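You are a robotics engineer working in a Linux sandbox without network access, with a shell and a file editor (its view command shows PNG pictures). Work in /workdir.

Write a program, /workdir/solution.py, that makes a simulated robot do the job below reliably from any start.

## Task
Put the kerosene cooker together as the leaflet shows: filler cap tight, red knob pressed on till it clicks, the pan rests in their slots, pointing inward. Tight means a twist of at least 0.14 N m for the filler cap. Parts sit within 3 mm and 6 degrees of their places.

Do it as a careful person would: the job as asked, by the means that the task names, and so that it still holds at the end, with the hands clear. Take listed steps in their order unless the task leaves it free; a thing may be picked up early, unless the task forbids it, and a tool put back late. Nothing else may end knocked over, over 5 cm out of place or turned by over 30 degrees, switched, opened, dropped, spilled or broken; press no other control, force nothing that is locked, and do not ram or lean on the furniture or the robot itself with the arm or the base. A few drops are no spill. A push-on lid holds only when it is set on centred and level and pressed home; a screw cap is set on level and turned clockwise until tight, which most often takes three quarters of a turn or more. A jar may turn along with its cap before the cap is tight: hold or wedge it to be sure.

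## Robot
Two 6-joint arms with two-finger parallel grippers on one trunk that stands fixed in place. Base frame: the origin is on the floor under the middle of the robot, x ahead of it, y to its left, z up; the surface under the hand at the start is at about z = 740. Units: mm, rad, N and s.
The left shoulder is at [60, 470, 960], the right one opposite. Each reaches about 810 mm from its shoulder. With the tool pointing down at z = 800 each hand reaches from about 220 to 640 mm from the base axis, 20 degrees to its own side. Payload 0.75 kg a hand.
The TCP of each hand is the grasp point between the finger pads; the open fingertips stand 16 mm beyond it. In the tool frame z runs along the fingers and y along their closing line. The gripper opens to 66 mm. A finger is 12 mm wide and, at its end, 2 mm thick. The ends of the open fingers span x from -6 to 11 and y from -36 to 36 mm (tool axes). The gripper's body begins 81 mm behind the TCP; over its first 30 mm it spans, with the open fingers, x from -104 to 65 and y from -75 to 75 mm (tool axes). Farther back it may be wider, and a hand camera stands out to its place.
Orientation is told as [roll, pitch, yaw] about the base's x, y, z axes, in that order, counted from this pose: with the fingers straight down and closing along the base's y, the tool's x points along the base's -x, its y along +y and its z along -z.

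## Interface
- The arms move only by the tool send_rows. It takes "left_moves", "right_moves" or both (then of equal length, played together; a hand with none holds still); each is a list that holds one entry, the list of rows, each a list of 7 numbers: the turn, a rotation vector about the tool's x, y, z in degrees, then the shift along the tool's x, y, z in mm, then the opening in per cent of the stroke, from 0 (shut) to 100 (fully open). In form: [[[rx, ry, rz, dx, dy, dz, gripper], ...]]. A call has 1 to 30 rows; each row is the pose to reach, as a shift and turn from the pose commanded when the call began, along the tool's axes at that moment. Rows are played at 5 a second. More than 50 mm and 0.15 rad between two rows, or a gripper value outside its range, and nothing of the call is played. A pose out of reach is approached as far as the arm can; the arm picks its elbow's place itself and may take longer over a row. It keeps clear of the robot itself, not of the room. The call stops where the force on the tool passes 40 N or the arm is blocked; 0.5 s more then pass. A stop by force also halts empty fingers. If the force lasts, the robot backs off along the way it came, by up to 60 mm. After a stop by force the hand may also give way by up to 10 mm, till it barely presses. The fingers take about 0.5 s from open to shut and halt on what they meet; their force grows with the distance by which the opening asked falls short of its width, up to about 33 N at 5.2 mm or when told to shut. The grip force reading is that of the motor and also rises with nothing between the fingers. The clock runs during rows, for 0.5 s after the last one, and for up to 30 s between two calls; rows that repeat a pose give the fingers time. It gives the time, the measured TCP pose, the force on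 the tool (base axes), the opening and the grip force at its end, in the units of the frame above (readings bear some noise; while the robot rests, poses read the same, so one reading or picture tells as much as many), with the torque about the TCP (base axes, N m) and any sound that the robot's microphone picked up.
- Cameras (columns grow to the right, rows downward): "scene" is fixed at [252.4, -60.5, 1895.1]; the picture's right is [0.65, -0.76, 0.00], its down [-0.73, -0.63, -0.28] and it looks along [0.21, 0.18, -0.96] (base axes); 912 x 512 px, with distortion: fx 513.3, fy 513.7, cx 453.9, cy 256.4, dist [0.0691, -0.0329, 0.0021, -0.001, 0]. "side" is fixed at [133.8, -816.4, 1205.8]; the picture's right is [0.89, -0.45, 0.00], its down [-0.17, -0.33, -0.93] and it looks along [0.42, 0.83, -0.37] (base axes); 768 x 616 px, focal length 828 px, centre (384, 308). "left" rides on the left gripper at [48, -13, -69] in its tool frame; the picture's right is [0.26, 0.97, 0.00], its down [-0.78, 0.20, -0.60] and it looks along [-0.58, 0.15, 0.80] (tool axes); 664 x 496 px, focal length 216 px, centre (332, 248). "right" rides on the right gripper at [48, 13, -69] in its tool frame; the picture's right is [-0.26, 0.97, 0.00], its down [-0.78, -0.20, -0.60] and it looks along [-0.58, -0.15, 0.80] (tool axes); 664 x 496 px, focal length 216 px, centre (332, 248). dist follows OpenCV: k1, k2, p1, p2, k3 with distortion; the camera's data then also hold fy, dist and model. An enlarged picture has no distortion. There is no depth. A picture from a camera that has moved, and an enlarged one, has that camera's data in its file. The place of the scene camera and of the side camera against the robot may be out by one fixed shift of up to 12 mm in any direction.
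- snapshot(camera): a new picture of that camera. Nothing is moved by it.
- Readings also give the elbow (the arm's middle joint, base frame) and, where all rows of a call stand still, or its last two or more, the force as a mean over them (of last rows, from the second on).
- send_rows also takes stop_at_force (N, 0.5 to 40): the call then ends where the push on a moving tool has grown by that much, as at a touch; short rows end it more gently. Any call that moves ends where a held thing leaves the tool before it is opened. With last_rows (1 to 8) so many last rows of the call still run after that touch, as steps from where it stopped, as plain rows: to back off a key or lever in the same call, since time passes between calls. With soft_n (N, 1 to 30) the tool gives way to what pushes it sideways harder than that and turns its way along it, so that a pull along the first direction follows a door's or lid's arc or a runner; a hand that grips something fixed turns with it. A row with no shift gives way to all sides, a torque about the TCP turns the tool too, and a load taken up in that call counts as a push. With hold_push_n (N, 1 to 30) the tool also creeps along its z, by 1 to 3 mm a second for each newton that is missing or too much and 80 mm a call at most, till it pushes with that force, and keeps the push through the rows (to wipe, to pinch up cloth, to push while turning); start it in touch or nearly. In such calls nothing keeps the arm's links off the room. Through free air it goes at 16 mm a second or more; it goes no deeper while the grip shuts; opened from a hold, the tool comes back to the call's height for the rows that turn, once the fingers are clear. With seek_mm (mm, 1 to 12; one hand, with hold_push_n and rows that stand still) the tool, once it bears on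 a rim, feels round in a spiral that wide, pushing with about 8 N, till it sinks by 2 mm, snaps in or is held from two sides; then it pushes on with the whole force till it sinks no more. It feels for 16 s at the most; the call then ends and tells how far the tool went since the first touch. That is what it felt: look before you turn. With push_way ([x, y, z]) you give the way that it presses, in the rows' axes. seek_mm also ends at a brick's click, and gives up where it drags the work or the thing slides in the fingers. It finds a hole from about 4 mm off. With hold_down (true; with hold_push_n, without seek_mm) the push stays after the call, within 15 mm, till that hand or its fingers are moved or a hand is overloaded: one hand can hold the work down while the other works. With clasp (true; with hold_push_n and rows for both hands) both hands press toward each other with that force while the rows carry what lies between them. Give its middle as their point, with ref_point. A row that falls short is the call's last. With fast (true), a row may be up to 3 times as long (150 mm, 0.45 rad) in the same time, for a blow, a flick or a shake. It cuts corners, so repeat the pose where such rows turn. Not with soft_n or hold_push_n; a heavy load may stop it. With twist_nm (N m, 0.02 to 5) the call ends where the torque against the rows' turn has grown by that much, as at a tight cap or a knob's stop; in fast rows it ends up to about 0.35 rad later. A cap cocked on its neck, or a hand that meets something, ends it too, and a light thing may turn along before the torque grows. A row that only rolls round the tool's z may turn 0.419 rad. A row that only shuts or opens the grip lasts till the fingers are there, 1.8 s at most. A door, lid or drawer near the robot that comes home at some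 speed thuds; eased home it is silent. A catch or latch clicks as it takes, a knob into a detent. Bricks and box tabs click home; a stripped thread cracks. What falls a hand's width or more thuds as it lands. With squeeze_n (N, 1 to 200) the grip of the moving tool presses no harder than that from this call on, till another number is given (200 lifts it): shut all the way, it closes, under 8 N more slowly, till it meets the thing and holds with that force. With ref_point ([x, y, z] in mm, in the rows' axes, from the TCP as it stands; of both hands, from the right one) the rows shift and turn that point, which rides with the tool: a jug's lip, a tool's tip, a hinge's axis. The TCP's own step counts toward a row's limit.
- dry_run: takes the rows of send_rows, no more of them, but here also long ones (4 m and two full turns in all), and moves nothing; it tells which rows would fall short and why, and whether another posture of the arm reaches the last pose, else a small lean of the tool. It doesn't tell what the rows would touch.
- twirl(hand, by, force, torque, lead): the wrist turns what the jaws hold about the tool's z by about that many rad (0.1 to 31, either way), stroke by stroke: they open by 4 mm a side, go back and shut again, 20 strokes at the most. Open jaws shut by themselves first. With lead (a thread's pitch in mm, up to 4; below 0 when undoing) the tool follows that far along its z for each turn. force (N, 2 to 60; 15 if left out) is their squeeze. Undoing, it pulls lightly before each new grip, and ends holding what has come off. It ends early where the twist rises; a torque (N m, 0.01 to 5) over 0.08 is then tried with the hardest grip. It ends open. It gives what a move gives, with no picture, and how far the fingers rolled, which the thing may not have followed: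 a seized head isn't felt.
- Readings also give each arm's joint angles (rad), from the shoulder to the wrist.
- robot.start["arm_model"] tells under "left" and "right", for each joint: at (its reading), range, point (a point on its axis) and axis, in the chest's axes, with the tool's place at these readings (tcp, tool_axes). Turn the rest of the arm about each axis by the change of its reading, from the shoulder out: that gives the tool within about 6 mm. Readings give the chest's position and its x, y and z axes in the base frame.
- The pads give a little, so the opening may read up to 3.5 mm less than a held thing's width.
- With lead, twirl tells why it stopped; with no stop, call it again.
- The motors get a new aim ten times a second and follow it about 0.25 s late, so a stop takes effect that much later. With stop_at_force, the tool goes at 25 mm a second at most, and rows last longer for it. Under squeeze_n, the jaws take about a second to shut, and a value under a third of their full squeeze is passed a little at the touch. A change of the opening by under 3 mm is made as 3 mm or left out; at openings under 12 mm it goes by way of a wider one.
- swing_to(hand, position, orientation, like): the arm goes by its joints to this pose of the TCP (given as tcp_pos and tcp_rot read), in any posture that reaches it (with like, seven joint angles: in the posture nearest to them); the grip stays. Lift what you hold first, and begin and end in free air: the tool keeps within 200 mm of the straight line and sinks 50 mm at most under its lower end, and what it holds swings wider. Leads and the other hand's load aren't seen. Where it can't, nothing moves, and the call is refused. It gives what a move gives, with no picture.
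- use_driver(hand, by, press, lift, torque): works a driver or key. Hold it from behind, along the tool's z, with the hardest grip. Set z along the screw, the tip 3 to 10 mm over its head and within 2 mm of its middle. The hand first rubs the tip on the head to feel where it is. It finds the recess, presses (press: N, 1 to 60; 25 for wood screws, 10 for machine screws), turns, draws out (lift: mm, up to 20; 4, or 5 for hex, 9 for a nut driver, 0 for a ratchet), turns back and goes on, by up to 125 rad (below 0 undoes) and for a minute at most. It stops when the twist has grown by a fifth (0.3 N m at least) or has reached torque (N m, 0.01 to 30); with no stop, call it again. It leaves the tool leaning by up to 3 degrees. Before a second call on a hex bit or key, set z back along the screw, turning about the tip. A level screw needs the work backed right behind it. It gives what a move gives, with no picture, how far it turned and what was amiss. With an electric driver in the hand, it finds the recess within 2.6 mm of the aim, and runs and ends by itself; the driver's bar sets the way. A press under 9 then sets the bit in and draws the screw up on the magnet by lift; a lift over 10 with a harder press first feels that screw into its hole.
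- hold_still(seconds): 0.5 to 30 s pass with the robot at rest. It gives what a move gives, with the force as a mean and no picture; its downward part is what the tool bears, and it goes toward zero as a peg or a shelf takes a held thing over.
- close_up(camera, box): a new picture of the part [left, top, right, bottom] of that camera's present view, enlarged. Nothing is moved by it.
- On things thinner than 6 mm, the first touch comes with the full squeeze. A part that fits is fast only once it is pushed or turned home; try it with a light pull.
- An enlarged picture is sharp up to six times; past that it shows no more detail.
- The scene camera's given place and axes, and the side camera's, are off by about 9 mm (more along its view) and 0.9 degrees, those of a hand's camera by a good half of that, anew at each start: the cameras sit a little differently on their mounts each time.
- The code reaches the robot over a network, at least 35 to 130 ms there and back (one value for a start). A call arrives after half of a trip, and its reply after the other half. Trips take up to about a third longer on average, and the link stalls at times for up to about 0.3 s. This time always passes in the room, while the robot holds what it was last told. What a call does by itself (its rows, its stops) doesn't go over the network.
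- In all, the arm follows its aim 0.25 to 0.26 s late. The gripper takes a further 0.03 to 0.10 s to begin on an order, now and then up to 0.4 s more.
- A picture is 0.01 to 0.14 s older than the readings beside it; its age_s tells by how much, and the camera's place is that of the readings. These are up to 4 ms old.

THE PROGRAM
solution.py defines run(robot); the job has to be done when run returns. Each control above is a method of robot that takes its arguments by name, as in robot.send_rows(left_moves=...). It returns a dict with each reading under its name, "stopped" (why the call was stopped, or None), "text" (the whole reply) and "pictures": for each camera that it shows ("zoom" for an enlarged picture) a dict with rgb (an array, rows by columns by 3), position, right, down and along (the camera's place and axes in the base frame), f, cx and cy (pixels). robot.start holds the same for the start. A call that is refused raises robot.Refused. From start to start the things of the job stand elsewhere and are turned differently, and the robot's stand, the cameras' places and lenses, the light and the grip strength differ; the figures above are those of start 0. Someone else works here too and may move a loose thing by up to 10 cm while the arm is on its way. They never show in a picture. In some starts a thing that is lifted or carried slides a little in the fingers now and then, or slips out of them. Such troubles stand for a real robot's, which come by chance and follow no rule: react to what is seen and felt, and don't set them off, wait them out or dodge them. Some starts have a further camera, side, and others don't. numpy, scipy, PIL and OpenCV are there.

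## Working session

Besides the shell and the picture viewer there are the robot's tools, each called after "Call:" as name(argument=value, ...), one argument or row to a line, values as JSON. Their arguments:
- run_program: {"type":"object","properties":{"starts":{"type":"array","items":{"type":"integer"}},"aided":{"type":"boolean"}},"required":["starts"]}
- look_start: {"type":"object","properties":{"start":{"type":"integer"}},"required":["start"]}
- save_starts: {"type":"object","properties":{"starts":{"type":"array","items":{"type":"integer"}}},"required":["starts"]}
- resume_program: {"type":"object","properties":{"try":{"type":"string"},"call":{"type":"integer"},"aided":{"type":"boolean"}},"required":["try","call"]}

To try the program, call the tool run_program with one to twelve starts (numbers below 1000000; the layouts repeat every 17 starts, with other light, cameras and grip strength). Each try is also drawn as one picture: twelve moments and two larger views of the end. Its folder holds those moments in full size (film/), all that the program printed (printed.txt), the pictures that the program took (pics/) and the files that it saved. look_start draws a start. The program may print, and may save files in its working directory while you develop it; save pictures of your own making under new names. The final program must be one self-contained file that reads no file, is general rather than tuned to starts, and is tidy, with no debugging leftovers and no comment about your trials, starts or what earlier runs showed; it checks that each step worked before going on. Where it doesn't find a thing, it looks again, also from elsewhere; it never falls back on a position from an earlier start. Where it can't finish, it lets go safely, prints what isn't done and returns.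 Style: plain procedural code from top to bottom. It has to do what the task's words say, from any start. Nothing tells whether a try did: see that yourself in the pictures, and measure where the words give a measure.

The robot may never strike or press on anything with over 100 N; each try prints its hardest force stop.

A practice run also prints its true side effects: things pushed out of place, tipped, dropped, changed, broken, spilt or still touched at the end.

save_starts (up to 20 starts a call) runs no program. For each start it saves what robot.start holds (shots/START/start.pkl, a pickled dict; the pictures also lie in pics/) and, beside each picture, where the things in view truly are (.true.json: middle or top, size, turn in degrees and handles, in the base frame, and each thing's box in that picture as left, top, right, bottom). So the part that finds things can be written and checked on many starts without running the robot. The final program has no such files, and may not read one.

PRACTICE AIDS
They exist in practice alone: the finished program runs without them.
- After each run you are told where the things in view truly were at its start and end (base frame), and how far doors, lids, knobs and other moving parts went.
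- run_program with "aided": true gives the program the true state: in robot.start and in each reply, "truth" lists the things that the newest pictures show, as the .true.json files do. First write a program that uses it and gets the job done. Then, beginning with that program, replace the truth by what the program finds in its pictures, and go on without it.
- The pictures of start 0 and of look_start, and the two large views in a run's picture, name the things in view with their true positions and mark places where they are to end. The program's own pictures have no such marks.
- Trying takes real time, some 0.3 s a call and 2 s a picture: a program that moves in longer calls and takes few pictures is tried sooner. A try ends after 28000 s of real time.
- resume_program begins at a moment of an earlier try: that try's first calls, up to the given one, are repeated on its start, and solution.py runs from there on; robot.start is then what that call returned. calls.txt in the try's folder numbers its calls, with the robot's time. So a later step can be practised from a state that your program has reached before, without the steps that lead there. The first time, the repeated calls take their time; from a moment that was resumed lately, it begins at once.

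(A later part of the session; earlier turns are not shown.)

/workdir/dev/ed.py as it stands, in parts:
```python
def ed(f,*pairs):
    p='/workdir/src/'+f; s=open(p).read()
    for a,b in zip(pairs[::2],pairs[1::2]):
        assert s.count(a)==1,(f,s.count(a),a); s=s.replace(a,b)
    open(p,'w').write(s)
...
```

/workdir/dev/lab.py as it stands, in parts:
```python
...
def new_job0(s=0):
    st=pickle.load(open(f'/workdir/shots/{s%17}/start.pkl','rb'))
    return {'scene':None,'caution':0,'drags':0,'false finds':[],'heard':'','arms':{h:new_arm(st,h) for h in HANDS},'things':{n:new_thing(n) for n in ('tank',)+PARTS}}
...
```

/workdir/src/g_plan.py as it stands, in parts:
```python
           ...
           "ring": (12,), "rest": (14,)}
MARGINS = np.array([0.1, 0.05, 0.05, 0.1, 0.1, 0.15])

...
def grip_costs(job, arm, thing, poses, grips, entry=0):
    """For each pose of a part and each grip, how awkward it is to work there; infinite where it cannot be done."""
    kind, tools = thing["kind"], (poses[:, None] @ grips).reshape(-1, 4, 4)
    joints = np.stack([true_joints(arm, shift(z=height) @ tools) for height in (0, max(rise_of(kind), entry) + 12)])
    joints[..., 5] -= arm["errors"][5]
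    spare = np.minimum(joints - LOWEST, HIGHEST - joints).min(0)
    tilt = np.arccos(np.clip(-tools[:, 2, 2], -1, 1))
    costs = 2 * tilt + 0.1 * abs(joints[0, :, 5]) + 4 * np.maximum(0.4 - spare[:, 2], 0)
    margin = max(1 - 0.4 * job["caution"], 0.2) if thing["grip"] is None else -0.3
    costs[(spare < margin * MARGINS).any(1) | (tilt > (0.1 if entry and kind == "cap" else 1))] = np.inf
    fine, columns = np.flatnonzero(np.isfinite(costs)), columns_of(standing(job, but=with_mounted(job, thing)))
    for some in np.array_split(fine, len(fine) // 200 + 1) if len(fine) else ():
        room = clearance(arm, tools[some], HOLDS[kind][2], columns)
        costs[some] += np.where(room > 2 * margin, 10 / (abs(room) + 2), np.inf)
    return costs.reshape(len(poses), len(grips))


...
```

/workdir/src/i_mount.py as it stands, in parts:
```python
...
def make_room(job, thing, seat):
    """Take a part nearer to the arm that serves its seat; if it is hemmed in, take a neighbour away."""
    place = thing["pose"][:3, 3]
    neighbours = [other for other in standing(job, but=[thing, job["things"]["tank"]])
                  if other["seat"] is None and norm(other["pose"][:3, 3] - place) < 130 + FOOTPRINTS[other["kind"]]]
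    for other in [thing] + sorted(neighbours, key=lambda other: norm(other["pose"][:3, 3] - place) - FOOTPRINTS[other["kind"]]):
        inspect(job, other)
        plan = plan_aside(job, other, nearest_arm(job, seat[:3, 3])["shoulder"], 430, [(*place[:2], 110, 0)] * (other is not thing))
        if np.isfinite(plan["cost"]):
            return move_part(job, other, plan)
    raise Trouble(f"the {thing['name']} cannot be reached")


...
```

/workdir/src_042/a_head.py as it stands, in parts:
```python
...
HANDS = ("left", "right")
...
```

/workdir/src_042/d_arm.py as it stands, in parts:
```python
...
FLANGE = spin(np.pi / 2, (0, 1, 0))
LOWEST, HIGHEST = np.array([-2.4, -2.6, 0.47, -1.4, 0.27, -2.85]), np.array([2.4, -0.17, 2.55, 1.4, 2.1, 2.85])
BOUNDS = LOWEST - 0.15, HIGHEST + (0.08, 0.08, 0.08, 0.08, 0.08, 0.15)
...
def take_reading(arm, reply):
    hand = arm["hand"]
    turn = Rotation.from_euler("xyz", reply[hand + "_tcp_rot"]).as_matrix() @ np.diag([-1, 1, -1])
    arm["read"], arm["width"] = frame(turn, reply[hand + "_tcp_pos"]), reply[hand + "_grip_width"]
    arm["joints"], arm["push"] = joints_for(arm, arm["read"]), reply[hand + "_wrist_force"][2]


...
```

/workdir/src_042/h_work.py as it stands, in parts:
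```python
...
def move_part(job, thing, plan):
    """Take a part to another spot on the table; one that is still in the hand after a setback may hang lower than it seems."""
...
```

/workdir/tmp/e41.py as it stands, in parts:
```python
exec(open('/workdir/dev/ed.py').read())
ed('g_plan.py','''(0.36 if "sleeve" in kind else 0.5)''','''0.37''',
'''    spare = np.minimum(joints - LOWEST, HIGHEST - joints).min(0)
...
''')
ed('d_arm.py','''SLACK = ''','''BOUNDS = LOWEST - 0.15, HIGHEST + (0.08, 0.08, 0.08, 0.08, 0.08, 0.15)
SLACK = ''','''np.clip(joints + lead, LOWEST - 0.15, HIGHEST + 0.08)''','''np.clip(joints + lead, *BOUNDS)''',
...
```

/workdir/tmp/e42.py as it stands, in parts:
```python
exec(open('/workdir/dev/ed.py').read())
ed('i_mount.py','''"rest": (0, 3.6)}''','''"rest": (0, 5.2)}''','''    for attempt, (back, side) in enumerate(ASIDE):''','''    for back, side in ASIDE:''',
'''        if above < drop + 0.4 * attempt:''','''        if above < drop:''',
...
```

```bash
cd /workdir; cat > tmp/el.py <<'E'
exec(open('/workdir/dev/lab.py').read())
st=pickle.load(open('shots/0/start.pkl','rb')); print(st['arm_model']['left']['range'],st['arm_model']['left']['at'])
job=new_job0(0)
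for d in sorted(glob.glob('runs/04[12]_start*')):
    log=pickle.load(open(d+'/log.pkl','rb')); E=[]
    for e in log:
        r=e['reply']
        for h in HANDS:
            if h+'_moves' in e['args']:
                a=job['arms'][h]; take_reading(a,r); E.append((a['joints'][2],r[h+'_joint angles'][3],any('out of reach' in k for k in r)))
    E=np.array(E); i=E[:,0].argmin(); print(d[5:],E[i],E[:,2].sum(),np.percentile(E[:,0],[1,5]))
E
python3 tmp/el.py
```

```text
[[-3.05433, 3.05433], [-1.81514, 1.22173], [0.0, 0.0], [0.03491, 3.10669], [-3.05433, 3.05433], [-1.8326, 2.19911], [-3.05433, 3.05433]] [0.86115, 0.02391, 0.0, 1.42663, 0.00192, 1.71356, 0.85783]
041_start100 [0.43 0.63 0.  ] 0.0 [0.51 0.78]
041_start101 [0.41 0.6  0.  ] 0.0 [0.43 0.47]
041_start102 [0.5 0.7 0. ] 0.0 [0.58 0.72]
041_start103 [0.46 0.65 0.  ] 0.0 [0.51 0.73]
041_start104 [0.44 0.63 0.  ] 0.0 [0.53 0.7 ]
041_start105 [0.35 0.55 0.  ] 0.0 [0.45 0.67]
041_start106 [0.45 0.64 0.  ] 0.0 [0.51 0.66]
041_start107 [0.47 0.66 0.  ] 0.0 [0.53 0.79]
041_start96 [0.46 0.65 0.  ] 0.0 [0.49 0.65]
041_start97 [0.43 0.63 0.  ] 0.0 [0.5  0.78]
041_start98 [0.43 0.62 0.  ] 0.0 [0.48 0.71]
041_start99 [0.46 0.66 0.  ] 0.0 [0.51 0.69]
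042_start108 [0.45 0.65 0.  ] 0.0 [0.57 0.77]
042_start109 [0.45 0.64 0.  ] 0.0 [0.52 0.71]
042_start110 [0.49 0.69 0.  ] 0.0 [0.54 0.71]
042_start111 [0.47 0.66 0.  ] 0.0 [0.5  0.66]
042_start112 [0.43 0.63 0.  ] 0.0 [0.59 0.86]
042_start113 [0.46 0.65 0.  ] 0.0 [0.49 0.7 ]
042_start114 [0.45 0.65 0.  ] 0.0 [0.5  0.78]
042_start115 [0.41 0.61 0.  ] 0.0 [0.49 0.7 ]
042_start116 [0.45 0.64 0.  ] 0.0 [0.51 0.72]
042_start117 [0.48 0.67 0.  ] 0.0 [0.52 0.74]
042_start118 [0.49 0.69 0.  ] 0.0 [0.53 0.73]
042_start119 [0.44 0.64 0.  ] 0.0 [0.48 0.61]
```

```bash
cd /workdir; python3 - <<'E'
exec(open('/workdir/dev/ed.py').read())
ed('d_arm.py','-2.6, 0.47, -1.4','-2.6, 0.4, -1.4')
ed('g_plan.py','MARGINS = np.array([0.1, 0.05, 0.05,','MARGINS = np.array([0.1, 0.05, 0.12,','np.maximum(0.4 - spare[:, 2], 0)','np.maximum(0.47 - spare[:, 2], 0)')
ed('i_mount.py','''        if np.isfinite(plan["cost"]):
            return move_part(job, other, plan)''','''        if np.isfinite(plan["cost"]) and norm(plan["goal"][:3, 3] - other["pose"][:3, 3]) > 30:
            return move_part(job, other, plan)''')
E
grep -n "LOWEST\|BOUNDS" src/*.py | cut -c1-170; python3 tmp/p108.py 2>&1 | head -9; cat dev/b.sh
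```

```text
src/d_arm.py:6:LOWEST, HIGHEST = np.array([-2.4, -2.6, 0.4, -1.4, 0.27, -2.85]), np.array([2.4, -0.17, 2.55, 1.4, 2.1, 2.85])
src/d_arm.py:7:BOUNDS = LOWEST - 0.15, HIGHEST + (0.08, 0.08, 0.08, 0.08, 0.08, 0.15)
src/d_arm.py:104:        joints = joints_for(arm, pose @ inv(error_at(arm, np.clip(joints, *BOUNDS))))
src/d_arm.py:138:        aims += between(aims[-1], chain(arm, np.clip(joints + lead, *BOUNDS))[6], 45, 0.14)
src/d_arm.py:160:    if abs(joints - np.clip(joints, *BOUNDS)).max() > 0.03:
src/g_plan.py:53:    return poses[np.argmin(abs(joints - np.clip(joints, LOWEST, HIGHEST))[:, 1:5].sum(1) + 0.05 * abs(leans))]
src/g_plan.py:258:    spare = np.minimum(joints - LOWEST, HIGHEST - joints).min(0)
src/i_mount.py:31:    back, forth = np.clip((-0.6, 0.6), *[0.98 * bound[5] - arm["joints"][5] for bound in BOUNDS])
3 [480.75 389.21 740.  ] -29.80974000344542 [300.29   0.39 905.  ]
[[347.42  35.88 909.  ]] [np.float64(36.98342534929437)]
left
[5.16 3.92 2.49 1.05 0.72 0.41 0.11 0.39 0.68 1.23 2.53 4.68 5.94 5.85 4.76 3.73 3.34 2.01 1.71 1.41 1.68 0.94 1.2  2.48 3.85 5.22]
[4.8  4.51 4.2  3.87 3.52 3.17 2.81 3.14 3.47 3.79 4.09 4.38 4.65 4.73 4.45 4.14 3.82 3.48 3.13 2.78 3.12 3.46 3.79 4.1  4.39 4.66]
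right
[inf inf inf inf inf inf inf inf inf inf inf inf inf inf inf inf inf inf inf inf inf inf inf inf inf inf]
[3.05 2.74 2.41 2.81  inf  inf  inf  inf  inf  inf  inf  inf  inf  inf  inf  inf  inf  inf  inf  inf  inf  inf 2.86 2.59 2.87 3.12]
3.112062230994928 [480. 294. 740.] -30.00000000000003 -29.80974000344542 [[-1.   0.   0.   8.3]
#!/bin/bash
# b.sh MAXTROUBLES [run call] : debug build of the whole program
cd /workdir; R=None; [ -n "$2" ] && R="('$2',$3)"
(cat src/[a-y]_*.py; echo; cat dev/logger.py; echo "MAXTROUBLES=$1; RESUME=$R") > solution.py; python3 -m py_compile solution.py
```

```bash
cd /workdir; sed -n 80,240p src/e_map.py; cat src/f_look.py
```

```text
    picture = picture_of(dict(whole, rgb=canvas, f=3 * plain["f"], cx=3 * whole["cx"], cy=3 * whole["cy"]))
    spots = pixels(picture, moved(view, table_grid()[40:-40, 15:-40]))
    white = np.percentile(sample(picture, spots, 2)[in_view(picture, spots)], 60, axis=0)
    return dict(picture, view=view, fingers=[], white=white, edges=sharp_edges(picture))


def find_top(job, picture):
    """Note the outline of the table top."""
    grid = table_grid()
    light = sample(picture, pixels(picture, moved(picture["view"], grid)), 2)
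    _, labels, stats, _ = cv2.connectedComponentsWithStats((norm(light - picture["white"], axis=2) < 0.5).astype(np.uint8))
    job["top"] = ConvexHull(grid[labels == 1 + stats[1:, 4].argmax(), :2]).equations


def inside_top(job, places):
    """How far places lie inside the table's outline."""
    return -(places[..., :2] @ job["top"][:, :2].T + job["top"][:, 2]).max(-1)


def off_leaflet(x, y, z):
    """How far points are from the room at the back of the table in which the leaflet stands."""
    return np.maximum(np.maximum(685 + 0.4 * (z - TABLE) - x, -80 - y), z - 1010)


def busy_places(job, picture, kind):
    """Places on the table, 4 mm apart, where there is room for this kind of thing and more than the bare top shows."""
    grid = table_grid()
    probes = moved(picture["view"], grid + (70 * (kind == "ring"), 0, 0.8 * SHAPES[kind]["middle"][2]))
    spots = pixels(picture, probes)
    busy = (norm(sample(picture, spots, 2) - picture["white"], axis=2) > 0.6).astype(np.uint8)
    busy = (cv2.dilate(busy, np.ones((3, 3))) > 0) & in_view(picture, spots, 30) & (off_leaflet(*grid.T).T > -25)
    for other in standing(job):
        busy &= norm(grid[..., :2] - other["pose"][:2, 3], axis=2) > FOOTPRINTS[other["kind"]]
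    hidden = np.isfinite(cast(picture["fingers"] + bodies_of(standing(job), picture["view"]), unit(probes[busy]))[0])
    return grid[busy][~hidden & (inside_top(job, grid[busy]) > 0), :2]


def without_known(job, picture):
    """The picture, less the sharp edges of the things on the map."""
    free = np.ones(picture["edges"].shape[1:], np.uint8)
    for shape, pose in bodies_of(standing(job), picture["view"]):
        points = moved(pose, shape["corners"])
        if points[:, 2].min() > 10:
            cv2.fillConvexPoly(free, cv2.convexHull(np.int32(pixels(picture, points) / 2)), 0)
    return dict(picture, edges=picture["edges"] * cv2.erode(free, np.ones((7, 7))))


def candidates(picture, model, stances, places, count):
    """The best few poses for a model, tried at every place in every stance."""
    found, cells, view = [], np.unique(places // 120, axis=0, return_inverse=True)[1].ravel(), picture["view"]
    for cell in np.unique(cells):
        here = places[cells == cell]
        middle = here.mean(0)
        changes = np.tile(np.eye(4), (len(here), 1, 1))
        changes[:, :3, 3] = (here - middle) @ view[:3, :2].T
        for stance in stances:
            bodies = placed(model, view @ on_table(*middle) @ stance)
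            rates = rate_colours(picture, colour_marks(picture, bodies, [], 120), changes, 1)
            if rates.max() > 0.35:
                rates = rates * (0.1 + rate_outlines(picture, edge_marks(picture, bodies[:1], [], 80), changes))
                found += [(rates[i], on_table(*here[i]) @ stance) for i in np.argsort(-rates)[:3]]
    best = []
    for _, pose in sorted(found, key=lambda item: -item[0]):
        if len(best) < count and all(norm(other[:3, 3] - pose[:3, 3]) > 18 for other in best):
            if VERB: print('   cand %.2f' % _, pose[:2, 3], np.degrees(heading(pose)).round())  # DEBUG
            best.append(pose)
    return best


def best_turn(picture, model, pose, angles=ALL_TURNS):
    """Of these turns about its own axis, the one at which a model with a round outline fits best."""
    body = picture["view"] @ pose
    body = fit(picture, placed(model, body), [], body, spread(0, (4, 4, 6)))["change"] @ body
    rates = [rate_poses(picture, edge_marks(picture, placed(model, body @ spin(a)), [], 400), np.eye(4)[None], 2)[0] for a in angles]
    return on_table(*(inv(picture["view"]) @ body)[:2, 3], angles[np.argmax(rates)])


def judge(job, picture, model, pose, prior):
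    """Fit a model from this pose, with and without regard to light and dark; gives how sure its place is, and the fitted pose."""
    view, still, tried = picture["view"], np.eye(4)[None], []
    others, pivot = picture["fingers"] + bodies_of(standing(job), view), view @ shift(*moved(pose, model[0][0]["middle"]))
    for shading in (1, 0):
        result = fit(dict(picture, shading=shading), placed(model, view @ pose), others, pivot, prior)
        bodies = placed(model, result["change"] @ view @ pose)
        colours = rate_colours(picture, colour_marks(picture, bodies, others, 600), still, 1)[0]
        edges = rate_outlines(picture, edge_marks(picture, bodies, others, 200), still)[0]
        tried.append((np.sqrt(colours * result["score"]) * edges ** 2 * min(result["length"].sum() / 60, 1), inv(view) @ bodies[0][1]))
    return max(tried, key=lambda item: item[0])


def find_tank(job, picture, last_seen=None):
    """Find the tank; as it stands upright on the table, it also tells the camera's height and tilt."""
    tank = job["things"]["tank"]
    model, angles = model_of(job, tank), ALL_TURNS if last_seen is None else heading(last_seen) + ALL_TURNS / 4
    poses = [best_turn(picture, model, pose, angles) for pose in candidates(picture, model, [np.eye(4)], busy_places(job, picture, "tank"), 2)]
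    tried = [judge(job, picture, model, pose, spread((1, 1, 5), (3, 3, 10))) for pose in poses + [last_seen] if pose is not None]
    score, pose = max(tried, key=lambda item: item[0], default=(0, None))
    say("\ntank %.2f" % score)  # DEBUG
    if score > 0.2:
        put(job, tank, on_table(*pose[:2, 3], heading(pose)))
        picture["view"] = picture["view"] @ pose @ inv(tank["pose"])


def offers_for(job, picture, kind):
    """Poses on the table at which this kind of part may be, each with how sure it is."""
    model = [(SHAPES[kind], np.eye(4))]
    stances = [spin(angle) for angle in np.radians(np.arange(0, 360, 15 if kind in OBLONG else 360))]
    poses = candidates(picture, model, stances, busy_places(job, picture, kind), {"ring": 1, "rest": 6}.get(kind, 3))
    if kind == "ring":
        poses = [best_turn(picture, model, pose) for pose in poses]
    if kind == "rest":
        poses += [pose @ spin(np.pi) for pose in poses]
    return [(*judge(job, picture, model, pose, spread((0, 0, 6 * (kind in NOT_ROUND)), (3, 3, 0))), kind) for pose in poses]


def find_fallen_ring(job, picture):
    """A ring that has fallen may lie on or lean against other things: try all slants along the ray through the largest dark patch."""
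    ring, grid, view = job["things"]["ring"], table_grid(), picture["view"]
    tints = sample(picture, pixels(picture, moved(view, grid)), 1) - picture["white"]
    dark = (tints.mean(-1) < -0.75) & (tints.std(-1) < 0.13) & (inside_top(job, grid) > 0) & (off_leaflet(*grid.T).T > 0)
    place = grid.reshape(-1, 3)[cv2.blur(np.float32(dark), (40, 40)).argmax()]
    ray = inv(view)[:3, 3] - place
    poses = [shift(*(place + ray * height / ray[2])) @ spin(tilt, (np.cos(way), np.sin(way), 0))
             for tilt, height in ((0.25, 40), (0.25, 150), (0.7, 70), (1.1, 90)) for way in np.radians(range(0, 360, 45))]
    score, pose = 0, None
    for prior in (spread((12, 12, 35), (18, 18, 25)), spread((4, 4, 12), (5, 5, 12))):
        score, pose = max((judge(job, picture, model_of(job, ring), pose, prior) for pose in poses), key=lambda item: item[0])
        say("fallen ring %.2f" % score, pose[:3, 3].round(), "%.0f" % np.degrees(lean(pose)))  # DEBUG
        poses = [pose @ spin(angle) for angle in np.radians(range(0, 120, 20))]
    if score > 0.3:
        ring["pose"] = pose


def missing_parts(job):
    return [thing for thing in job["things"].values()
            if thing["kind"] != "tank" and thing["pose"] is None and thing["seat"] is None and thing["grip"] is None]


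def find_parts(job, picture, kinds, least):
    """Give each missing part of these kinds the surest pose that no other thing takes up."""
    kinds = sorted({kind for thing in missing_parts(job) for kind in thing["may be"]} & set(kinds))
    offers = [offer for kind in kinds for offer in offers_for(job, without_known(job, picture), kind)]
    for score, pose, kind in sorted(offers, key=lambda offer: -offer[0]):
        thing = next((thing for thing in missing_parts(job) if kind in thing["may be"]), None)
        free = all(norm(other["pose"][:2, 3] - pose[:2, 3]) > max(FOOTPRINTS[other["kind"]], FOOTPRINTS[kind]) for other in standing(job))
        if free and not thing and score > 0.15: say("spare", kind, "%.2f" % score, pose[:2, 3].round())  # DEBUG
        if score > least + 0.15 * any(norm(place - pose[:2, 3]) < 15 for place in job["false finds"]) and thing and free:
            say(kind, "%.2f" % score, pose[:2, 3].round())  # DEBUG
            thing["kind"], thing["pose"] = kind, pose


def find_missing(job, picture, tank_last_seen=None):
    """Search a picture for what is not on the map, first for the things that are hardest to mistake."""
    if job["things"]["tank"]["pose"] is None:
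        find_tank(job, picture, tank_last_seen)
    for kinds, least in ((["ring"], 0.2), ([kind for kind in SHAPES if "rest" not in kind], 0.3), (SHAPES, 0.25)):
        find_parts(job, picture, kinds, least)


# ---------------------------------------------------------------- looking with a hand camera

PADS = (2.3, 0, 11)
WELL_FITTED = 0.85


def finger_bodies(arm):
    return [(FINGERS[side], arm["mount"] @ shift(0, side * arm["width"] / 2)) for side in (-1, 1)]


def held_bodies(arm):
    return [(LOOSE_SHAPES[arm["holds"]["kind"]], arm["mount"] @ arm["holds"]["grip"])] if arm["holds"] else []


def view_of(arm):
    return arm["mount"] @ inv(tool_pose(arm))


def find_fingers(job, arm, picture):
    """Learn from the empty fingers how the camera sits on the hand, if they show better than they did so far."""
    result = fit(picture, finger_bodies(arm), bodies_of(standing(job), view_of(arm)), arm["mount"] @ shift(z=-70), spread(0.5, 5))
    say("fingers", result["share"], result["step"] * (57, 57, 57, 1, 1, 1))  # DEBUG
    if result["share"].min() > arm["fitted"]:
        arm["mount"], arm["fitted"] = result["change"] @ arm["mount"], result["share"].min()


def squared(grip, planned):
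    """The grip, less what the pads do not allow: from the planned one it can only turn about their closing line and shift across it."""
    pads = shift(*PADS)
    return pads @ pose_of(step_of(inv(pads) @ grip @ inv(planned) @ pads) * (0, 1, 0, 1, 0, 1)) @ inv(pads) @ planned


def find_grip(job, arm, picture):
    """Learn how the part sits in the fingers: about as before, or, where that fits clearly better, slid down.

    Where bare metal mirrors its surroundings, its edges count whichever side of them is darker.
    """
    thing, others, pivot = arm["holds"], finger_bodies(arm) + bodies_of(standing(job), view_of(arm)), arm["mount"] @ shift(*PADS)
    down = np.r_[0, 0, 0, 8 * tool_pose(arm)[2, :3]]
    guesses = ((0.05, thing["grip"], spread((1.5, 3, 2), (1.5, 0.7, 1.5)) / (10 if thing["fitted"] else 1)),
               (0, squared(thing["grip"], thing["planned"]), spread((1, 5, 1.5), (1.5, 0.7, 1.5)) + np.outer(down, down)))
    for shading, least in ((1, 0.65), (0, 0.48)):
        tried = []
        for bonus, grip, prior in guesses:
            body = arm["mount"] @ grip
            result = fit(dict(picture, shading=shading), [(LOOSE_SHAPES[thing["kind"]], body)], others, pivot, prior)
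            tried.append((result["score"] + bonus, result["score"], inv(arm["mount"]) @ result["change"] @ body))
        _, score, grip = max(tried, key=lambda item: item[0])
        say(("free", "grip")[shading] + " %.2f %.2f" % (tried[0][1], tried[1][1]), step_of(inv(shift(*PADS)) @ grip @ inv(thing["grip"]) @ shift(*PADS)) * (57, 57, 57, 1, 1, 1))  # DEBUG
        if score > least and holds_firmly(arm, thing):
            thing["grip"], thing["fitted"] = grip, score
            return
    thing["fitted"] = None
    raise Trouble(f"the {thing['name']} is not seen in the fingers")


def locate(job, arm, picture, things, looseness):
    """Fit things to the picture, and share the mismatch between the arm's errors and the first thing's place."""
    basis, view = error_basis(arm, arm["joints"]), view_of(arm)
    carry = carry_of(inv(tool_pose(arm)) @ shift(*things[0]["pose"][:3, 3]))
    doubt = arm["doubt"] + np.diag(np.r_[0.0003 * FIXED_ERRORS ** 2, 0.3 * LOCAL_ERRORS ** 2])
    prior = basis @ doubt @ basis.T + carry @ looseness @ carry.T
    others = finger_bodies(arm) + held_bodies(arm) + bodies_of(standing(job, but=things), view)
    result = fit(picture, bodies_of(things, view), others, arm["mount"], prior)
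    say(things[0]["name"], len(things), "%.2f %d" % (result["score"], result["length"].sum()), result["step"] * (57, 57, 57, 1, 1, 1))  # DEBUG
    if result["score"] < (0.3 if picture["shading"] else 0.5) or result["length"].sum() < 40:
        return False
    pull, link = np.linalg.solve(prior, result["step"]), doubt @ basis.T
    arm["errors"] = arm["errors"] - link @ pull
    doubt = doubt - link @ np.linalg.solve(np.eye(6) + result["gained"] @ prior, result["gained"]) @ link.T
    arm["doubt"] = (doubt + doubt.T) / 2
    step, pose = looseness @ carry.T @ pull, things[0]["pose"]
    put(job, things[0], shift(*pose[:3, 3]) @ pose_of(step) @ frame(pose[:3, :3]))
    return True


def look(job, arm, target=None, doubtful=()):
    """Take a picture and learn from it where the hand is, how it holds its part and where the target stands."""
    picture = picture_of(job["robot"].snapshot(camera=arm["hand"])["pictures"][arm["hand"]])
    say("\nlook", job["robot"].n)  # DEBUG
    kept = kept_errors(arm, arm["joints"])
    arm["errors"], arm["looked from"] = arm["errors"] * kept, arm["joints"]
    arm["doubt"] = arm["doubt"] * np.outer(kept, kept) + np.diag((1 - kept ** 2) * np.r_[FIXED_ERRORS, LOCAL_ERRORS] ** 2)
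    if arm["holds"] and arm["holds"]["fitted"] is not None:
        find_grip(job, arm, picture)
    if not arm["holds"] and arm["fitted"] < WELL_FITTED:
        find_fingers(job, arm, picture)
    group = [thing for thing in with_mounted(job, target) if not among(thing, doubtful)] if target else []
    landmarks = standing(job, but=[*group, *doubtful])
    if landmarks:
        locate(job, arm, picture, landmarks, spread(0, 0))
    remember(job, arm, picture)  # DEBUG
    if target:
        turn, place = target["kind"] in NOT_ROUND and not (target["kind"] == "ring" and arm["holds"]), target["pose"][:3, 3]
        found = any(locate(job, arm, dict(picture, shading=shading), group, spread((0, 0, turn * mm), (mm, mm, 0)))
                    for shading, mm in ((1, 2), (1, 10), (0, 3)))
        if not found or norm(target["pose"][:3, 3] - place) > 15:
            raise Trouble(f"the {target['name']} is not where it was")
    remember(job, arm, picture)  # DEBUG
    return picture


def measure(job, arm, picture, thing):
    """Where a part that stands on the tank truly is, or None if it is not seen there."""
    view = view_of(arm)
    body = view @ thing["pose"]
    others = finger_bodies(arm) + held_bodies(arm) + bodies_of(standing(job, but=[thing]), view)
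    prior = spread((2, 2, 3 * (thing["kind"] in NOT_ROUND)), (1.5, 1.5, 3))
    for looseness, least in ((1, 0.3), (16, 0.4)):
        result = fit(picture, [(SHAPES[thing["kind"]], body)], others, body, looseness * prior)
        say("measure %.2f %d" % (result["score"], result["length"].sum()), result["step"] * (57, 57, 57, 1, 1, 1))  # DEBUG
        if result["score"] > least:
            return inv(view) @ result["change"] @ body
    return None
```

```bash
cd /workdir; dev/b.sh 7
```

```text
(no output)
```

Call:
run_program(
  starts=[108,120,121,122,123,124,125,126,127,128,129,130],
  aided=true,
)

```text
start 108: the program ran to its end; ended at 1201 s after 925 calls; force stops 0; side effects: none; picture: runs/043_start108/film.png
truly, at the start (base frame, mm): kerosene cooker tank middle [421.0, -82.0, 829.0], turned 88.0 degrees; narrow flame sleeve middle [709.0, -133.0, 777.0], turned 76.0 degrees; flame spreader middle [624.0, -251.0, 752.0], turned 89.0 degrees; wide flame sleeve middle [566.0, -498.0, 775.0], turned 82.0 degrees; heat drum middle [505.0, -327.0, 780.0], turned 5.0 degrees; cooker top ring middle [534.0, 265.0, 749.0], turned -39.0 degrees; pan rest middle [315.0, 196.0, 757.0], turned 71.0 degrees; pan rest middle [382.0, 93.0, 757.0], turned 147.0 degrees; pan rest middle [354.0, 416.0, 757.0], turned 13.0 degrees; filler cap middle [339.0, -321.0, 749.0], turned -173.0 degrees; wick lever knob middle [613.0, -330.0, 751.0], turned 39.0 degrees
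truly, at the end (base frame, mm): kerosene cooker tank middle [354.0, 57.0, 828.0], turned 131.0 degrees; narrow flame sleeve middle [364.0, 46.0, 856.0], turned 12.0 degrees; flame spreader middle [365.0, 45.0, 899.0], turned -66.0 degrees; wide flame sleeve middle [364.0, 46.0, 854.0], turned -177.0 degrees; heat drum middle [364.0, 45.0, 859.0], turned 92.0 degrees; cooker top ring middle [364.0, 47.0, 914.0], turned -110.0 degrees; pan rest middle [375.0, -11.0, 926.0], turned -80.0 degrees; pan rest middle [309.0, 66.0, 926.0], turned 160.0 degrees; pan rest middle [408.0, 85.0, 926.0], turned 40.0 degrees; filler cap middle [431.0, 103.0, 821.0], turned -66.0 degrees; wick lever knob middle [276.0, 149.0, 813.0], turned 123.0 degrees
Setback with the rest 3: the left arm stopped: stopped in row 4 (left hand): the held thing left the tool; the commanded pose is now the measured one.

start 120: the program ran to its end; ended at 825 s after 692 calls; force stops 0; side effects: none; picture: runs/043_start120/film.png
truly, at the start (base frame, mm): kerosene cooker tank middle [419.0, -10.0, 829.0], turned 180.0 degrees; narrow flame sleeve middle [428.0, -298.0, 777.0], turned 51.0 degrees; flame spreader middle [534.0, -333.0, 752.0], turned -63.0 degrees; wide flame sleeve middle [645.0, -157.0, 775.0], turned 174.0 degrees; heat drum middle [689.0, -344.0, 780.0], turned 98.0 degrees; cooker top ring middle [537.0, 225.0, 749.0], turned -89.0 degrees; pan rest middle [349.0, 207.0, 757.0], turned -50.0 degrees; pan rest middle [433.0, 407.0, 757.0], turned -140.0 degrees; pan rest middle [399.0, 295.0, 757.0], turned 121.0 degrees; filler cap middle [489.0, -214.0, 749.0], turned 28.0 degrees; wick lever knob middle [350.0, -221.0, 751.0], turned -79.0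 degrees
truly, at the end (base frame, mm): kerosene cooker tank middle [346.0, 27.0, 828.0], turned -133.0 degrees; narrow flame sleeve middle [356.0, 37.0, 856.0], turned 83.0 degrees; flame spreader middle [356.0, 36.0, 899.0], turned -31.0 degrees; wide flame sleeve middle [355.0, 37.0, 854.0], turned -169.0 degrees; heat drum middle [355.0, 37.0, 859.0], turned 145.0 degrees; cooker top ring middle [355.0, 36.0, 914.0], turned -133.0 degrees; pan rest middle [413.0, 53.0, 926.0], turned 17.0 degrees; pan rest middle [312.0, 77.0, 926.0], turned 137.0 degrees; pan rest middle [342.0, -21.0, 926.0], turned -103.0 degrees; filler cap middle [291.0, 98.0, 821.0], turned 18.0 degrees; wick lever knob middle [264.0, -61.0, 813.0], turned 40.0 degrees

start 121: the program ran to its end; ended at 1046 s after 956 calls; force stops 0; side effects: none; picture: runs/043_start121/film.png
truly, at the start (base frame, mm): kerosene cooker tank middle [589.0, -80.0, 829.0], turned -99.0 degrees; narrow flame sleeve middle [358.0, -175.0, 777.0], turned -80.0 degrees; flame spreader middle [534.0, -314.0, 752.0], turned -152.0 degrees; wide flame sleeve middle [589.0, -397.0, 775.0], turned -160.0 degrees; heat drum middle [658.0, -515.0, 780.0], turned -156.0 degrees; cooker top ring middle [588.0, 298.0, 749.0], turned 88.0 degrees; pan rest middle [456.0, 108.0, 757.0], turned 138.0 degrees; pan rest middle [376.0, 206.0, 757.0], turned 101.0 degrees; pan rest middle [435.0, 282.0, 757.0], turned 99.0 degrees; filler cap middle [360.0, -277.0, 749.0], turned 148.0 degrees; wick lever knob middle [645.0, -298.0, 751.0], turned 44.0 degrees
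truly, at the end (base frame, mm): kerosene cooker tank middle [367.0, 85.0, 828.0], turned -136.0 degrees; narrow flame sleeve middle [378.0, 95.0, 856.0], turned -110.0 degrees; flame spreader middle [377.0, 93.0, 899.0], turned 162.0 degrees; wide flame sleeve middle [377.0, 94.0, 854.0], turned -125.0 degrees; heat drum middle [377.0, 94.0, 859.0], turned -110.0 degrees; cooker top ring middle [377.0, 94.0, 914.0], turned -15.0 degrees; pan rest middle [361.0, 38.0, 926.0], turned -106.0 degrees; pan rest middle [337.0, 136.0, 926.0], turned 134.0 degrees; pan rest middle [435.0, 109.0, 926.0], turned 15.0 degrees; filler cap middle [316.0, 158.0, 821.0], turned 102.0 degrees; wick lever knob middle [280.0, 1.0, 813.0], turned 43.0 degrees
Setback with the ring: the ring slides in the fingers.

start 122: the program ran to its end; ended at 987 s after 780 calls; force stops 0; side effects: none; picture: runs/043_start122/film.png
truly, at the start (base frame, mm): kerosene cooker tank middle [485.0, -58.0, 829.0], turned -79.0 degrees; narrow flame sleeve middle [354.0, -252.0, 777.0], turned -172.0 degrees; flame spreader middle [371.0, -374.0, 752.0], turned 170.0 degrees; wide flame sleeve middle [475.0, -436.0, 775.0], turned 162.0 degrees; heat drum middle [495.0, -310.0, 780.0], turned 77.0 degrees; cooker top ring middle [595.0, 270.0, 749.0], turned -91.0 degrees; pan rest middle [298.0, 170.0, 757.0], turned -120.0 degrees; pan rest middle [397.0, 246.0, 757.0], turned -91.0 degrees; pan rest middle [469.0, 213.0, 757.0], turned -91.0 degrees; filler cap middle [666.0, -364.0, 749.0], turned -85.0 degrees; wick lever knob middle [657.0, -172.0, 751.0], turned 86.0 degrees
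truly, at the end (base frame, mm): kerosene cooker tank middle [370.0, 47.0, 828.0], turned -89.0 degrees; narrow flame sleeve middle [370.0, 61.0, 856.0], turned -140.0 degrees; flame spreader middle [371.0, 61.0, 899.0], turned -159.0 degrees; wide flame sleeve middle [370.0, 60.0, 854.0], turned 133.0 degrees; heat drum middle [371.0, 60.0, 859.0], turned 17.0 degrees; cooker top ring middle [370.0, 60.0, 914.0], turned 151.0 degrees; pan rest middle [398.0, 111.0, 926.0], turned 62.0 degrees; pan rest middle [401.0, 10.0, 926.0], turned -59.0 degrees; pan rest middle [313.0, 59.0, 926.0], turned -179.0 degrees; filler cap middle [282.0, 59.0, 821.0], turned -9.0 degrees; wick lever knob middle [373.0, -74.0, 813.0], turned 103.0 degrees
Setback with the drum: the drum is not where it was.

start 123: the program ran to its end; ended at 837 s after 684 calls; force stops 0; side effects: none; picture: runs/043_start123/film.png
truly, at the start (base frame, mm): kerosene cooker tank middle [472.0, 67.0, 829.0], turned -90.0 degrees; narrow flame sleeve middle [349.0, -278.0, 777.0], turned -19.0 degrees; flame spreader middle [454.0, -404.0, 752.0], turned 65.0 degrees; wide flame sleeve middle [391.0, -152.0, 775.0], turned 63.0 degrees; heat drum middle [591.0, -249.0, 780.0], turned -157.0 degrees; cooker top ring middle [557.0, 395.0, 749.0], turned 32.0 degrees; pan rest middle [381.0, 247.0, 757.0], turned 56.0 degrees; pan rest middle [301.0, 215.0, 757.0], turned -117.0 degrees; pan rest middle [376.0, 443.0, 757.0], turned 61.0 degrees; filler cap middle [627.0, -384.0, 749.0], turned 103.0 degrees; wick lever knob middle [295.0, -126.0, 751.0], turned 177.0 degrees
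truly, at the end (base frame, mm): kerosene cooker tank middle [369.0, 27.0, 828.0], turned -98.0 degrees; narrow flame sleeve middle [371.0, 41.0, 856.0], turned -27.0 degrees; flame spreader middle [370.0, 41.0, 899.0], turned 130.0 degrees; wide flame sleeve middle [372.0, 41.0, 854.0], turned 55.0 degrees; heat drum middle [372.0, 41.0, 859.0], turned -166.0 degrees; cooker top ring middle [371.0, 41.0, 914.0], turned 22.0 degrees; pan rest middle [394.0, -13.0, 926.0], turned -67.0 degrees; pan rest middle [407.0, 87.0, 926.0], turned 53.0 degrees; pan rest middle [312.0, 49.0, 926.0], turned 172.0 degrees; filler cap middle [284.0, 53.0, 821.0], turned 112.0 degrees; wick lever knob middle [353.0, -92.0, 813.0], turned -146.0 degrees

start 124: the program ran to its end; ended at 1033 s after 892 calls; force stops 0; side effects: none; picture: runs/043_start124/film.png
truly, at the start (base frame, mm): kerosene cooker tank middle [546.0, 23.0, 829.0], turned -85.0 degrees; narrow flame sleeve middle [389.0, -278.0, 777.0], turned -77.0 degrees; flame spreader middle [581.0, -359.0, 752.0], turned -12.0 degrees; wide flame sleeve middle [326.0, 4.0, 775.0], turned 166.0 degrees; heat drum middle [628.0, -191.0, 780.0], turned 3.0 degrees; cooker top ring middle [508.0, 410.0, 749.0], turned -113.0 degrees; pan rest middle [588.0, 229.0, 757.0], turned 153.0 degrees; pan rest middle [318.0, 175.0, 757.0], turned 118.0 degrees; pan rest middle [344.0, 380.0, 757.0], turned -52.0 degrees; filler cap middle [370.0, -195.0, 749.0], turned -148.0 degrees; wick lever knob middle [564.0, -298.0, 751.0], turned 23.0 degrees
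truly, at the end (base frame, mm): kerosene cooker tank middle [353.0, 79.0, 828.0], turned -128.0 degrees; narrow flame sleeve middle [361.0, 90.0, 856.0], turned -169.0 degrees; flame spreader middle [360.0, 91.0, 899.0], turned -52.0 degrees; wide flame sleeve middle [361.0, 90.0, 854.0], turned 154.0 degrees; heat drum middle [360.0, 90.0, 859.0], turned -20.0 degrees; cooker top ring middle [362.0, 89.0, 914.0], turned -126.0 degrees; pan rest middle [416.0, 113.0, 926.0], turned 24.0 degrees; pan rest middle [356.0, 31.0, 926.0], turned -96.0 degrees; pan rest middle [314.0, 124.0, 926.0], turned 143.0 degrees; filler cap middle [292.0, 144.0, 821.0], turned 143.0 degrees; wick lever knob middle [278.0, -16.0, 813.0], turned 164.0 degrees

start 125: the program ran to its end; ended at 1046 s after 829 calls; force stops 0; side effects: none; picture: runs/043_start125/film.png
truly, at the start (base frame, mm): kerosene cooker tank middle [421.0, -82.0, 829.0], turned 88.0 degrees; narrow flame sleeve middle [709.0, -133.0, 777.0], turned 76.0 degrees; flame spreader middle [624.0, -251.0, 752.0], turned 89.0 degrees; wide flame sleeve middle [566.0, -498.0, 775.0], turned 82.0 degrees; heat drum middle [505.0, -327.0, 780.0], turned 5.0 degrees; cooker top ring middle [534.0, 265.0, 749.0], turned -39.0 degrees; pan rest middle [315.0, 196.0, 757.0], turned 71.0 degrees; pan rest middle [382.0, 93.0, 757.0], turned 147.0 degrees; pan rest middle [354.0, 416.0, 757.0], turned 13.0 degrees; filler cap middle [339.0, -321.0, 749.0], turned -173.0 degrees; wick lever knob middle [613.0, -330.0, 751.0], turned 39.0 degrees
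truly, at the end (base frame, mm): kerosene cooker tank middle [359.0, 57.0, 828.0], turned -4.0 degrees; narrow flame sleeve middle [344.0, 58.0, 856.0], turned -123.0 degrees; flame spreader middle [344.0, 58.0, 899.0], turned 159.0 degrees; wide flame sleeve middle [344.0, 58.0, 854.0], turned 49.0 degrees; heat drum middle [344.0, 58.0, 859.0], turned -102.0 degrees; cooker top ring middle [344.0, 58.0, 914.0], turned -123.0 degrees; pan rest middle [397.0, 85.0, 926.0], turned 27.0 degrees; pan rest middle [341.0, -2.0, 926.0], turned -93.0 degrees; pan rest middle [295.0, 89.0, 926.0], turned 147.0 degrees; filler cap middle [339.0, -30.0, 821.0], turned 172.0 degrees; wick lever knob middle [479.0, 49.0, 813.0], turned -20.0 degrees
Setback with the cap: the cap is not where it was.

start 126: the program ran to its end; ended at 852 s after 715 calls; force stops 0; side effects: none; picture: runs/043_start126/film.png
truly, at the start (base frame, mm): kerosene cooker tank middle [486.0, -67.0, 829.0], turned -89.0 degrees; narrow flame sleeve middle [759.0, -264.0, 777.0], turned -142.0 degrees; flame spreader middle [648.0, -388.0, 752.0], turned 80.0 degrees; wide flame sleeve middle [420.0, -257.0, 775.0], turned -107.0 degrees; heat drum middle [497.0, -454.0, 780.0], turned -26.0 degrees; cooker top ring middle [569.0, 235.0, 749.0], turned -22.0 degrees; pan rest middle [419.0, 157.0, 757.0], turned -94.0 degrees; pan rest middle [339.0, 132.0, 757.0], turned -46.0 degrees; pan rest middle [362.0, 371.0, 757.0], turned 140.0 degrees; filler cap middle [515.0, -241.0, 749.0], turned -10.0 degrees; wick lever knob middle [295.0, -202.0, 751.0], turned -179.0 degrees
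truly, at the end (base frame, mm): kerosene cooker tank middle [376.0, 39.0, 828.0], turned -89.0 degrees; narrow flame sleeve middle [376.0, 53.0, 856.0], turned -161.0 degrees; flame spreader middle [376.0, 53.0, 899.0], turned 126.0 degrees; wide flame sleeve middle [376.0, 52.0, 854.0], turned -91.0 degrees; heat drum middle [377.0, 53.0, 859.0], turned -70.0 degrees; cooker top ring middle [376.0, 53.0, 914.0], turned 31.0 degrees; pan rest middle [406.0, 3.0, 926.0], turned -59.0 degrees; pan rest middle [405.0, 105.0, 926.0], turned 61.0 degrees; pan rest middle [317.0, 52.0, 926.0], turned -179.0 degrees; filler cap middle [288.0, 52.0, 821.0], turned 109.0 degrees; wick lever knob middle [378.0, -81.0, 813.0], turned -148.0 degrees

start 127: the program ran to its end; ended at 934 s after 758 calls; force stops 0; side effects: none; picture: runs/043_start127/film.png
truly, at the start (base frame, mm): kerosene cooker tank middle [465.0, -121.0, 829.0], turned -179.0 degrees; narrow flame sleeve middle [431.0, -350.0, 777.0], turned 142.0 degrees; flame spreader middle [562.0, -330.0, 752.0], turned 164.0 degrees; wide flame sleeve middle [681.0, -224.0, 775.0], turned 161.0 degrees; heat drum middle [557.0, -511.0, 780.0], turned -104.0 degrees; cooker top ring middle [577.0, 213.0, 749.0], turned 125.0 degrees; pan rest middle [349.0, 72.0, 757.0], turned 116.0 degrees; pan rest middle [335.0, 214.0, 757.0], turned 127.0 degrees; pan rest middle [318.0, 325.0, 757.0], turned -18.0 degrees; filler cap middle [413.0, -490.0, 749.0], turned -109.0 degrees; wick lever knob middle [363.0, -431.0, 751.0], turned 69.0 degrees
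truly, at the end (base frame, mm): kerosene cooker tank middle [340.0, 69.0, 828.0], turned 131.0 degrees; narrow flame sleeve middle [350.0, 58.0, 856.0], turned 137.0 degrees; flame spreader middle [350.0, 57.0, 899.0], turned 131.0 degrees; wide flame sleeve middle [349.0, 57.0, 854.0], turned 111.0 degrees; heat drum middle [349.0, 57.0, 859.0], turned -62.0 degrees; cooker top ring middle [350.0, 57.0, 914.0], turned 132.0 degrees; pan rest middle [362.0, 0.0, 926.0], turned -78.0 degrees; pan rest middle [294.0, 76.0, 926.0], turned 162.0 degrees; pan rest middle [393.0, 96.0, 926.0], turned 42.0 degrees; filler cap middle [416.0, 116.0, 821.0], turned -143.0 degrees; wick lever knob middle [261.0, 159.0, 813.0], turned 35.0 degrees

start 128: the program ran to its end; ended at 971 s after 789 calls; force stops 0; side effects: none; picture: runs/043_start128/film.png
truly, at the start (base frame, mm): kerosene cooker tank middle [498.0, 18.0, 829.0], turned 180.0 degrees; narrow flame sleeve middle [451.0, -384.0, 777.0], turned 65.0 degrees; flame spreader middle [283.0, -325.0, 752.0], turned 25.0 degrees; wide flame sleeve middle [552.0, -369.0, 775.0], turned -12.0 degrees; heat drum middle [441.0, -233.0, 780.0], turned -52.0 degrees; cooker top ring middle [487.0, 333.0, 749.0], turned -120.0 degrees; pan rest middle [281.0, 302.0, 757.0], turned -23.0 degrees; pan rest middle [318.0, -92.0, 757.0], turned -82.0 degrees; pan rest middle [283.0, 183.0, 757.0], turned 155.0 degrees; filler cap middle [341.0, -232.0, 749.0], turned -176.0 degrees; wick lever knob middle [374.0, -365.0, 751.0], turned -138.0 degrees
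truly, at the end (base frame, mm): kerosene cooker tank middle [329.0, -3.0, 828.0], turned 161.0 degrees; narrow flame sleeve middle [343.0, -8.0, 856.0], turned -29.0 degrees; flame spreader middle [343.0, -8.0, 899.0], turned -47.0 degrees; wide flame sleeve middle [343.0, -9.0, 854.0], turned -74.0 degrees; heat drum middle [343.0, -9.0, 859.0], turned 168.0 degrees; cooker top ring middle [343.0, -7.0, 914.0], turned 161.0 degrees; pan rest middle [362.0, 50.0, 926.0], turned 71.0 degrees; pan rest middle [284.0, -18.0, 926.0], turned -169.0 degrees; pan rest middle [381.0, -50.0, 926.0], turned -49.0 degrees; filler cap middle [371.0, 76.0, 821.0], turned 163.0 degrees; wick lever knob middle [215.0, 35.0, 813.0], turned -173.0 degrees
Setback with the spreader: the spreader is not where it was.

start 129: the program ran to its end; ended at 960 s after 792 calls; force stops 0; side effects: none; picture: runs/043_start129/film.png
truly, at the start (base frame, mm): kerosene cooker tank middle [549.0, -51.0, 829.0], turned 6.0 degrees; narrow flame sleeve middle [363.0, -176.0, 777.0], turned -68.0 degrees; flame spreader middle [320.0, -256.0, 752.0], turned 38.0 degrees; wide flame sleeve middle [671.0, -297.0, 775.0], turned 20.0 degrees; heat drum middle [548.0, -284.0, 780.0], turned 59.0 degrees; cooker top ring middle [586.0, 287.0, 749.0], turned -86.0 degrees; pan rest middle [386.0, 299.0, 757.0], turned -55.0 degrees; pan rest middle [306.0, 179.0, 757.0], turned -129.0 degrees; pan rest middle [364.0, 369.0, 757.0], turned 155.0 degrees; filler cap middle [448.0, -298.0, 749.0], turned 8.0 degrees; wick lever knob middle [346.0, -394.0, 751.0], turned 7.0 degrees
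truly, at the end (base frame, mm): kerosene cooker tank middle [383.0, 66.0, 828.0], turned -4.0 degrees; narrow flame sleeve middle [369.0, 66.0, 856.0], turned -88.0 degrees; flame spreader middle [369.0, 65.0, 899.0], turned 64.0 degrees; wide flame sleeve middle [368.0, 65.0, 854.0], turned 62.0 degrees; heat drum middle [368.0, 65.0, 859.0], turned 69.0 degrees; cooker top ring middle [368.0, 65.0, 914.0], turned -125.0 degrees; pan rest middle [421.0, 89.0, 926.0], turned 25.0 degrees; pan rest middle [320.0, 99.0, 926.0], turned 145.0 degrees; pan rest middle [363.0, 6.0, 926.0], turned -95.0 degrees; filler cap middle [362.0, -21.0, 821.0], turned 154.0 degrees; wick lever knob middle [503.0, 57.0, 813.0], turned -12.0 degrees

start 130: the program ran to its end; ended at 861 s after 695 calls; force stops 0; side effects: none; picture: runs/043_start130/film.png
truly, at the start (base frame, mm): kerosene cooker tank middle [437.0, -16.0, 829.0], turned -90.0 degrees; narrow flame sleeve middle [555.0, -491.0, 777.0], turned -27.0 degrees; flame spreader middle [361.0, -246.0, 752.0], turned 126.0 degrees; wide flame sleeve middle [452.0, -308.0, 775.0], turned -176.0 degrees; heat drum middle [669.0, -270.0, 780.0], turned 174.0 degrees; cooker top ring middle [565.0, 311.0, 749.0], turned 70.0 degrees; pan rest middle [404.0, 273.0, 757.0], turned -57.0 degrees; pan rest middle [617.0, -16.0, 757.0], turned 50.0 degrees; pan rest middle [319.0, 250.0, 757.0], turned 15.0 degrees; filler cap middle [579.0, -338.0, 749.0], turned -170.0 degrees; wick lever knob middle [522.0, -274.0, 751.0], turned -99.0 degrees
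truly, at the end (base frame, mm): kerosene cooker tank middle [352.0, 69.0, 828.0], turned -112.0 degrees; narrow flame sleeve middle [358.0, 82.0, 856.0], turned 10.0 degrees; flame spreader middle [357.0, 82.0, 899.0], turned 119.0 degrees; wide flame sleeve middle [358.0, 82.0, 854.0], turned 177.0 degrees; heat drum middle [358.0, 82.0, 859.0], turned -162.0 degrees; cooker top ring middle [358.0, 82.0, 914.0], turned 7.0 degrees; pan rest middle [305.0, 104.0, 926.0], turned 157.0 degrees; pan rest middle [366.0, 24.0, 926.0], turned -83.0 degrees; pan rest middle [406.0, 118.0, 926.0], turned 37.0 degrees; filler cap middle [276.0, 116.0, 821.0], turned -114.0 degrees; wick lever knob middle [306.0, -42.0, 813.0], turned -61.0 degrees
```

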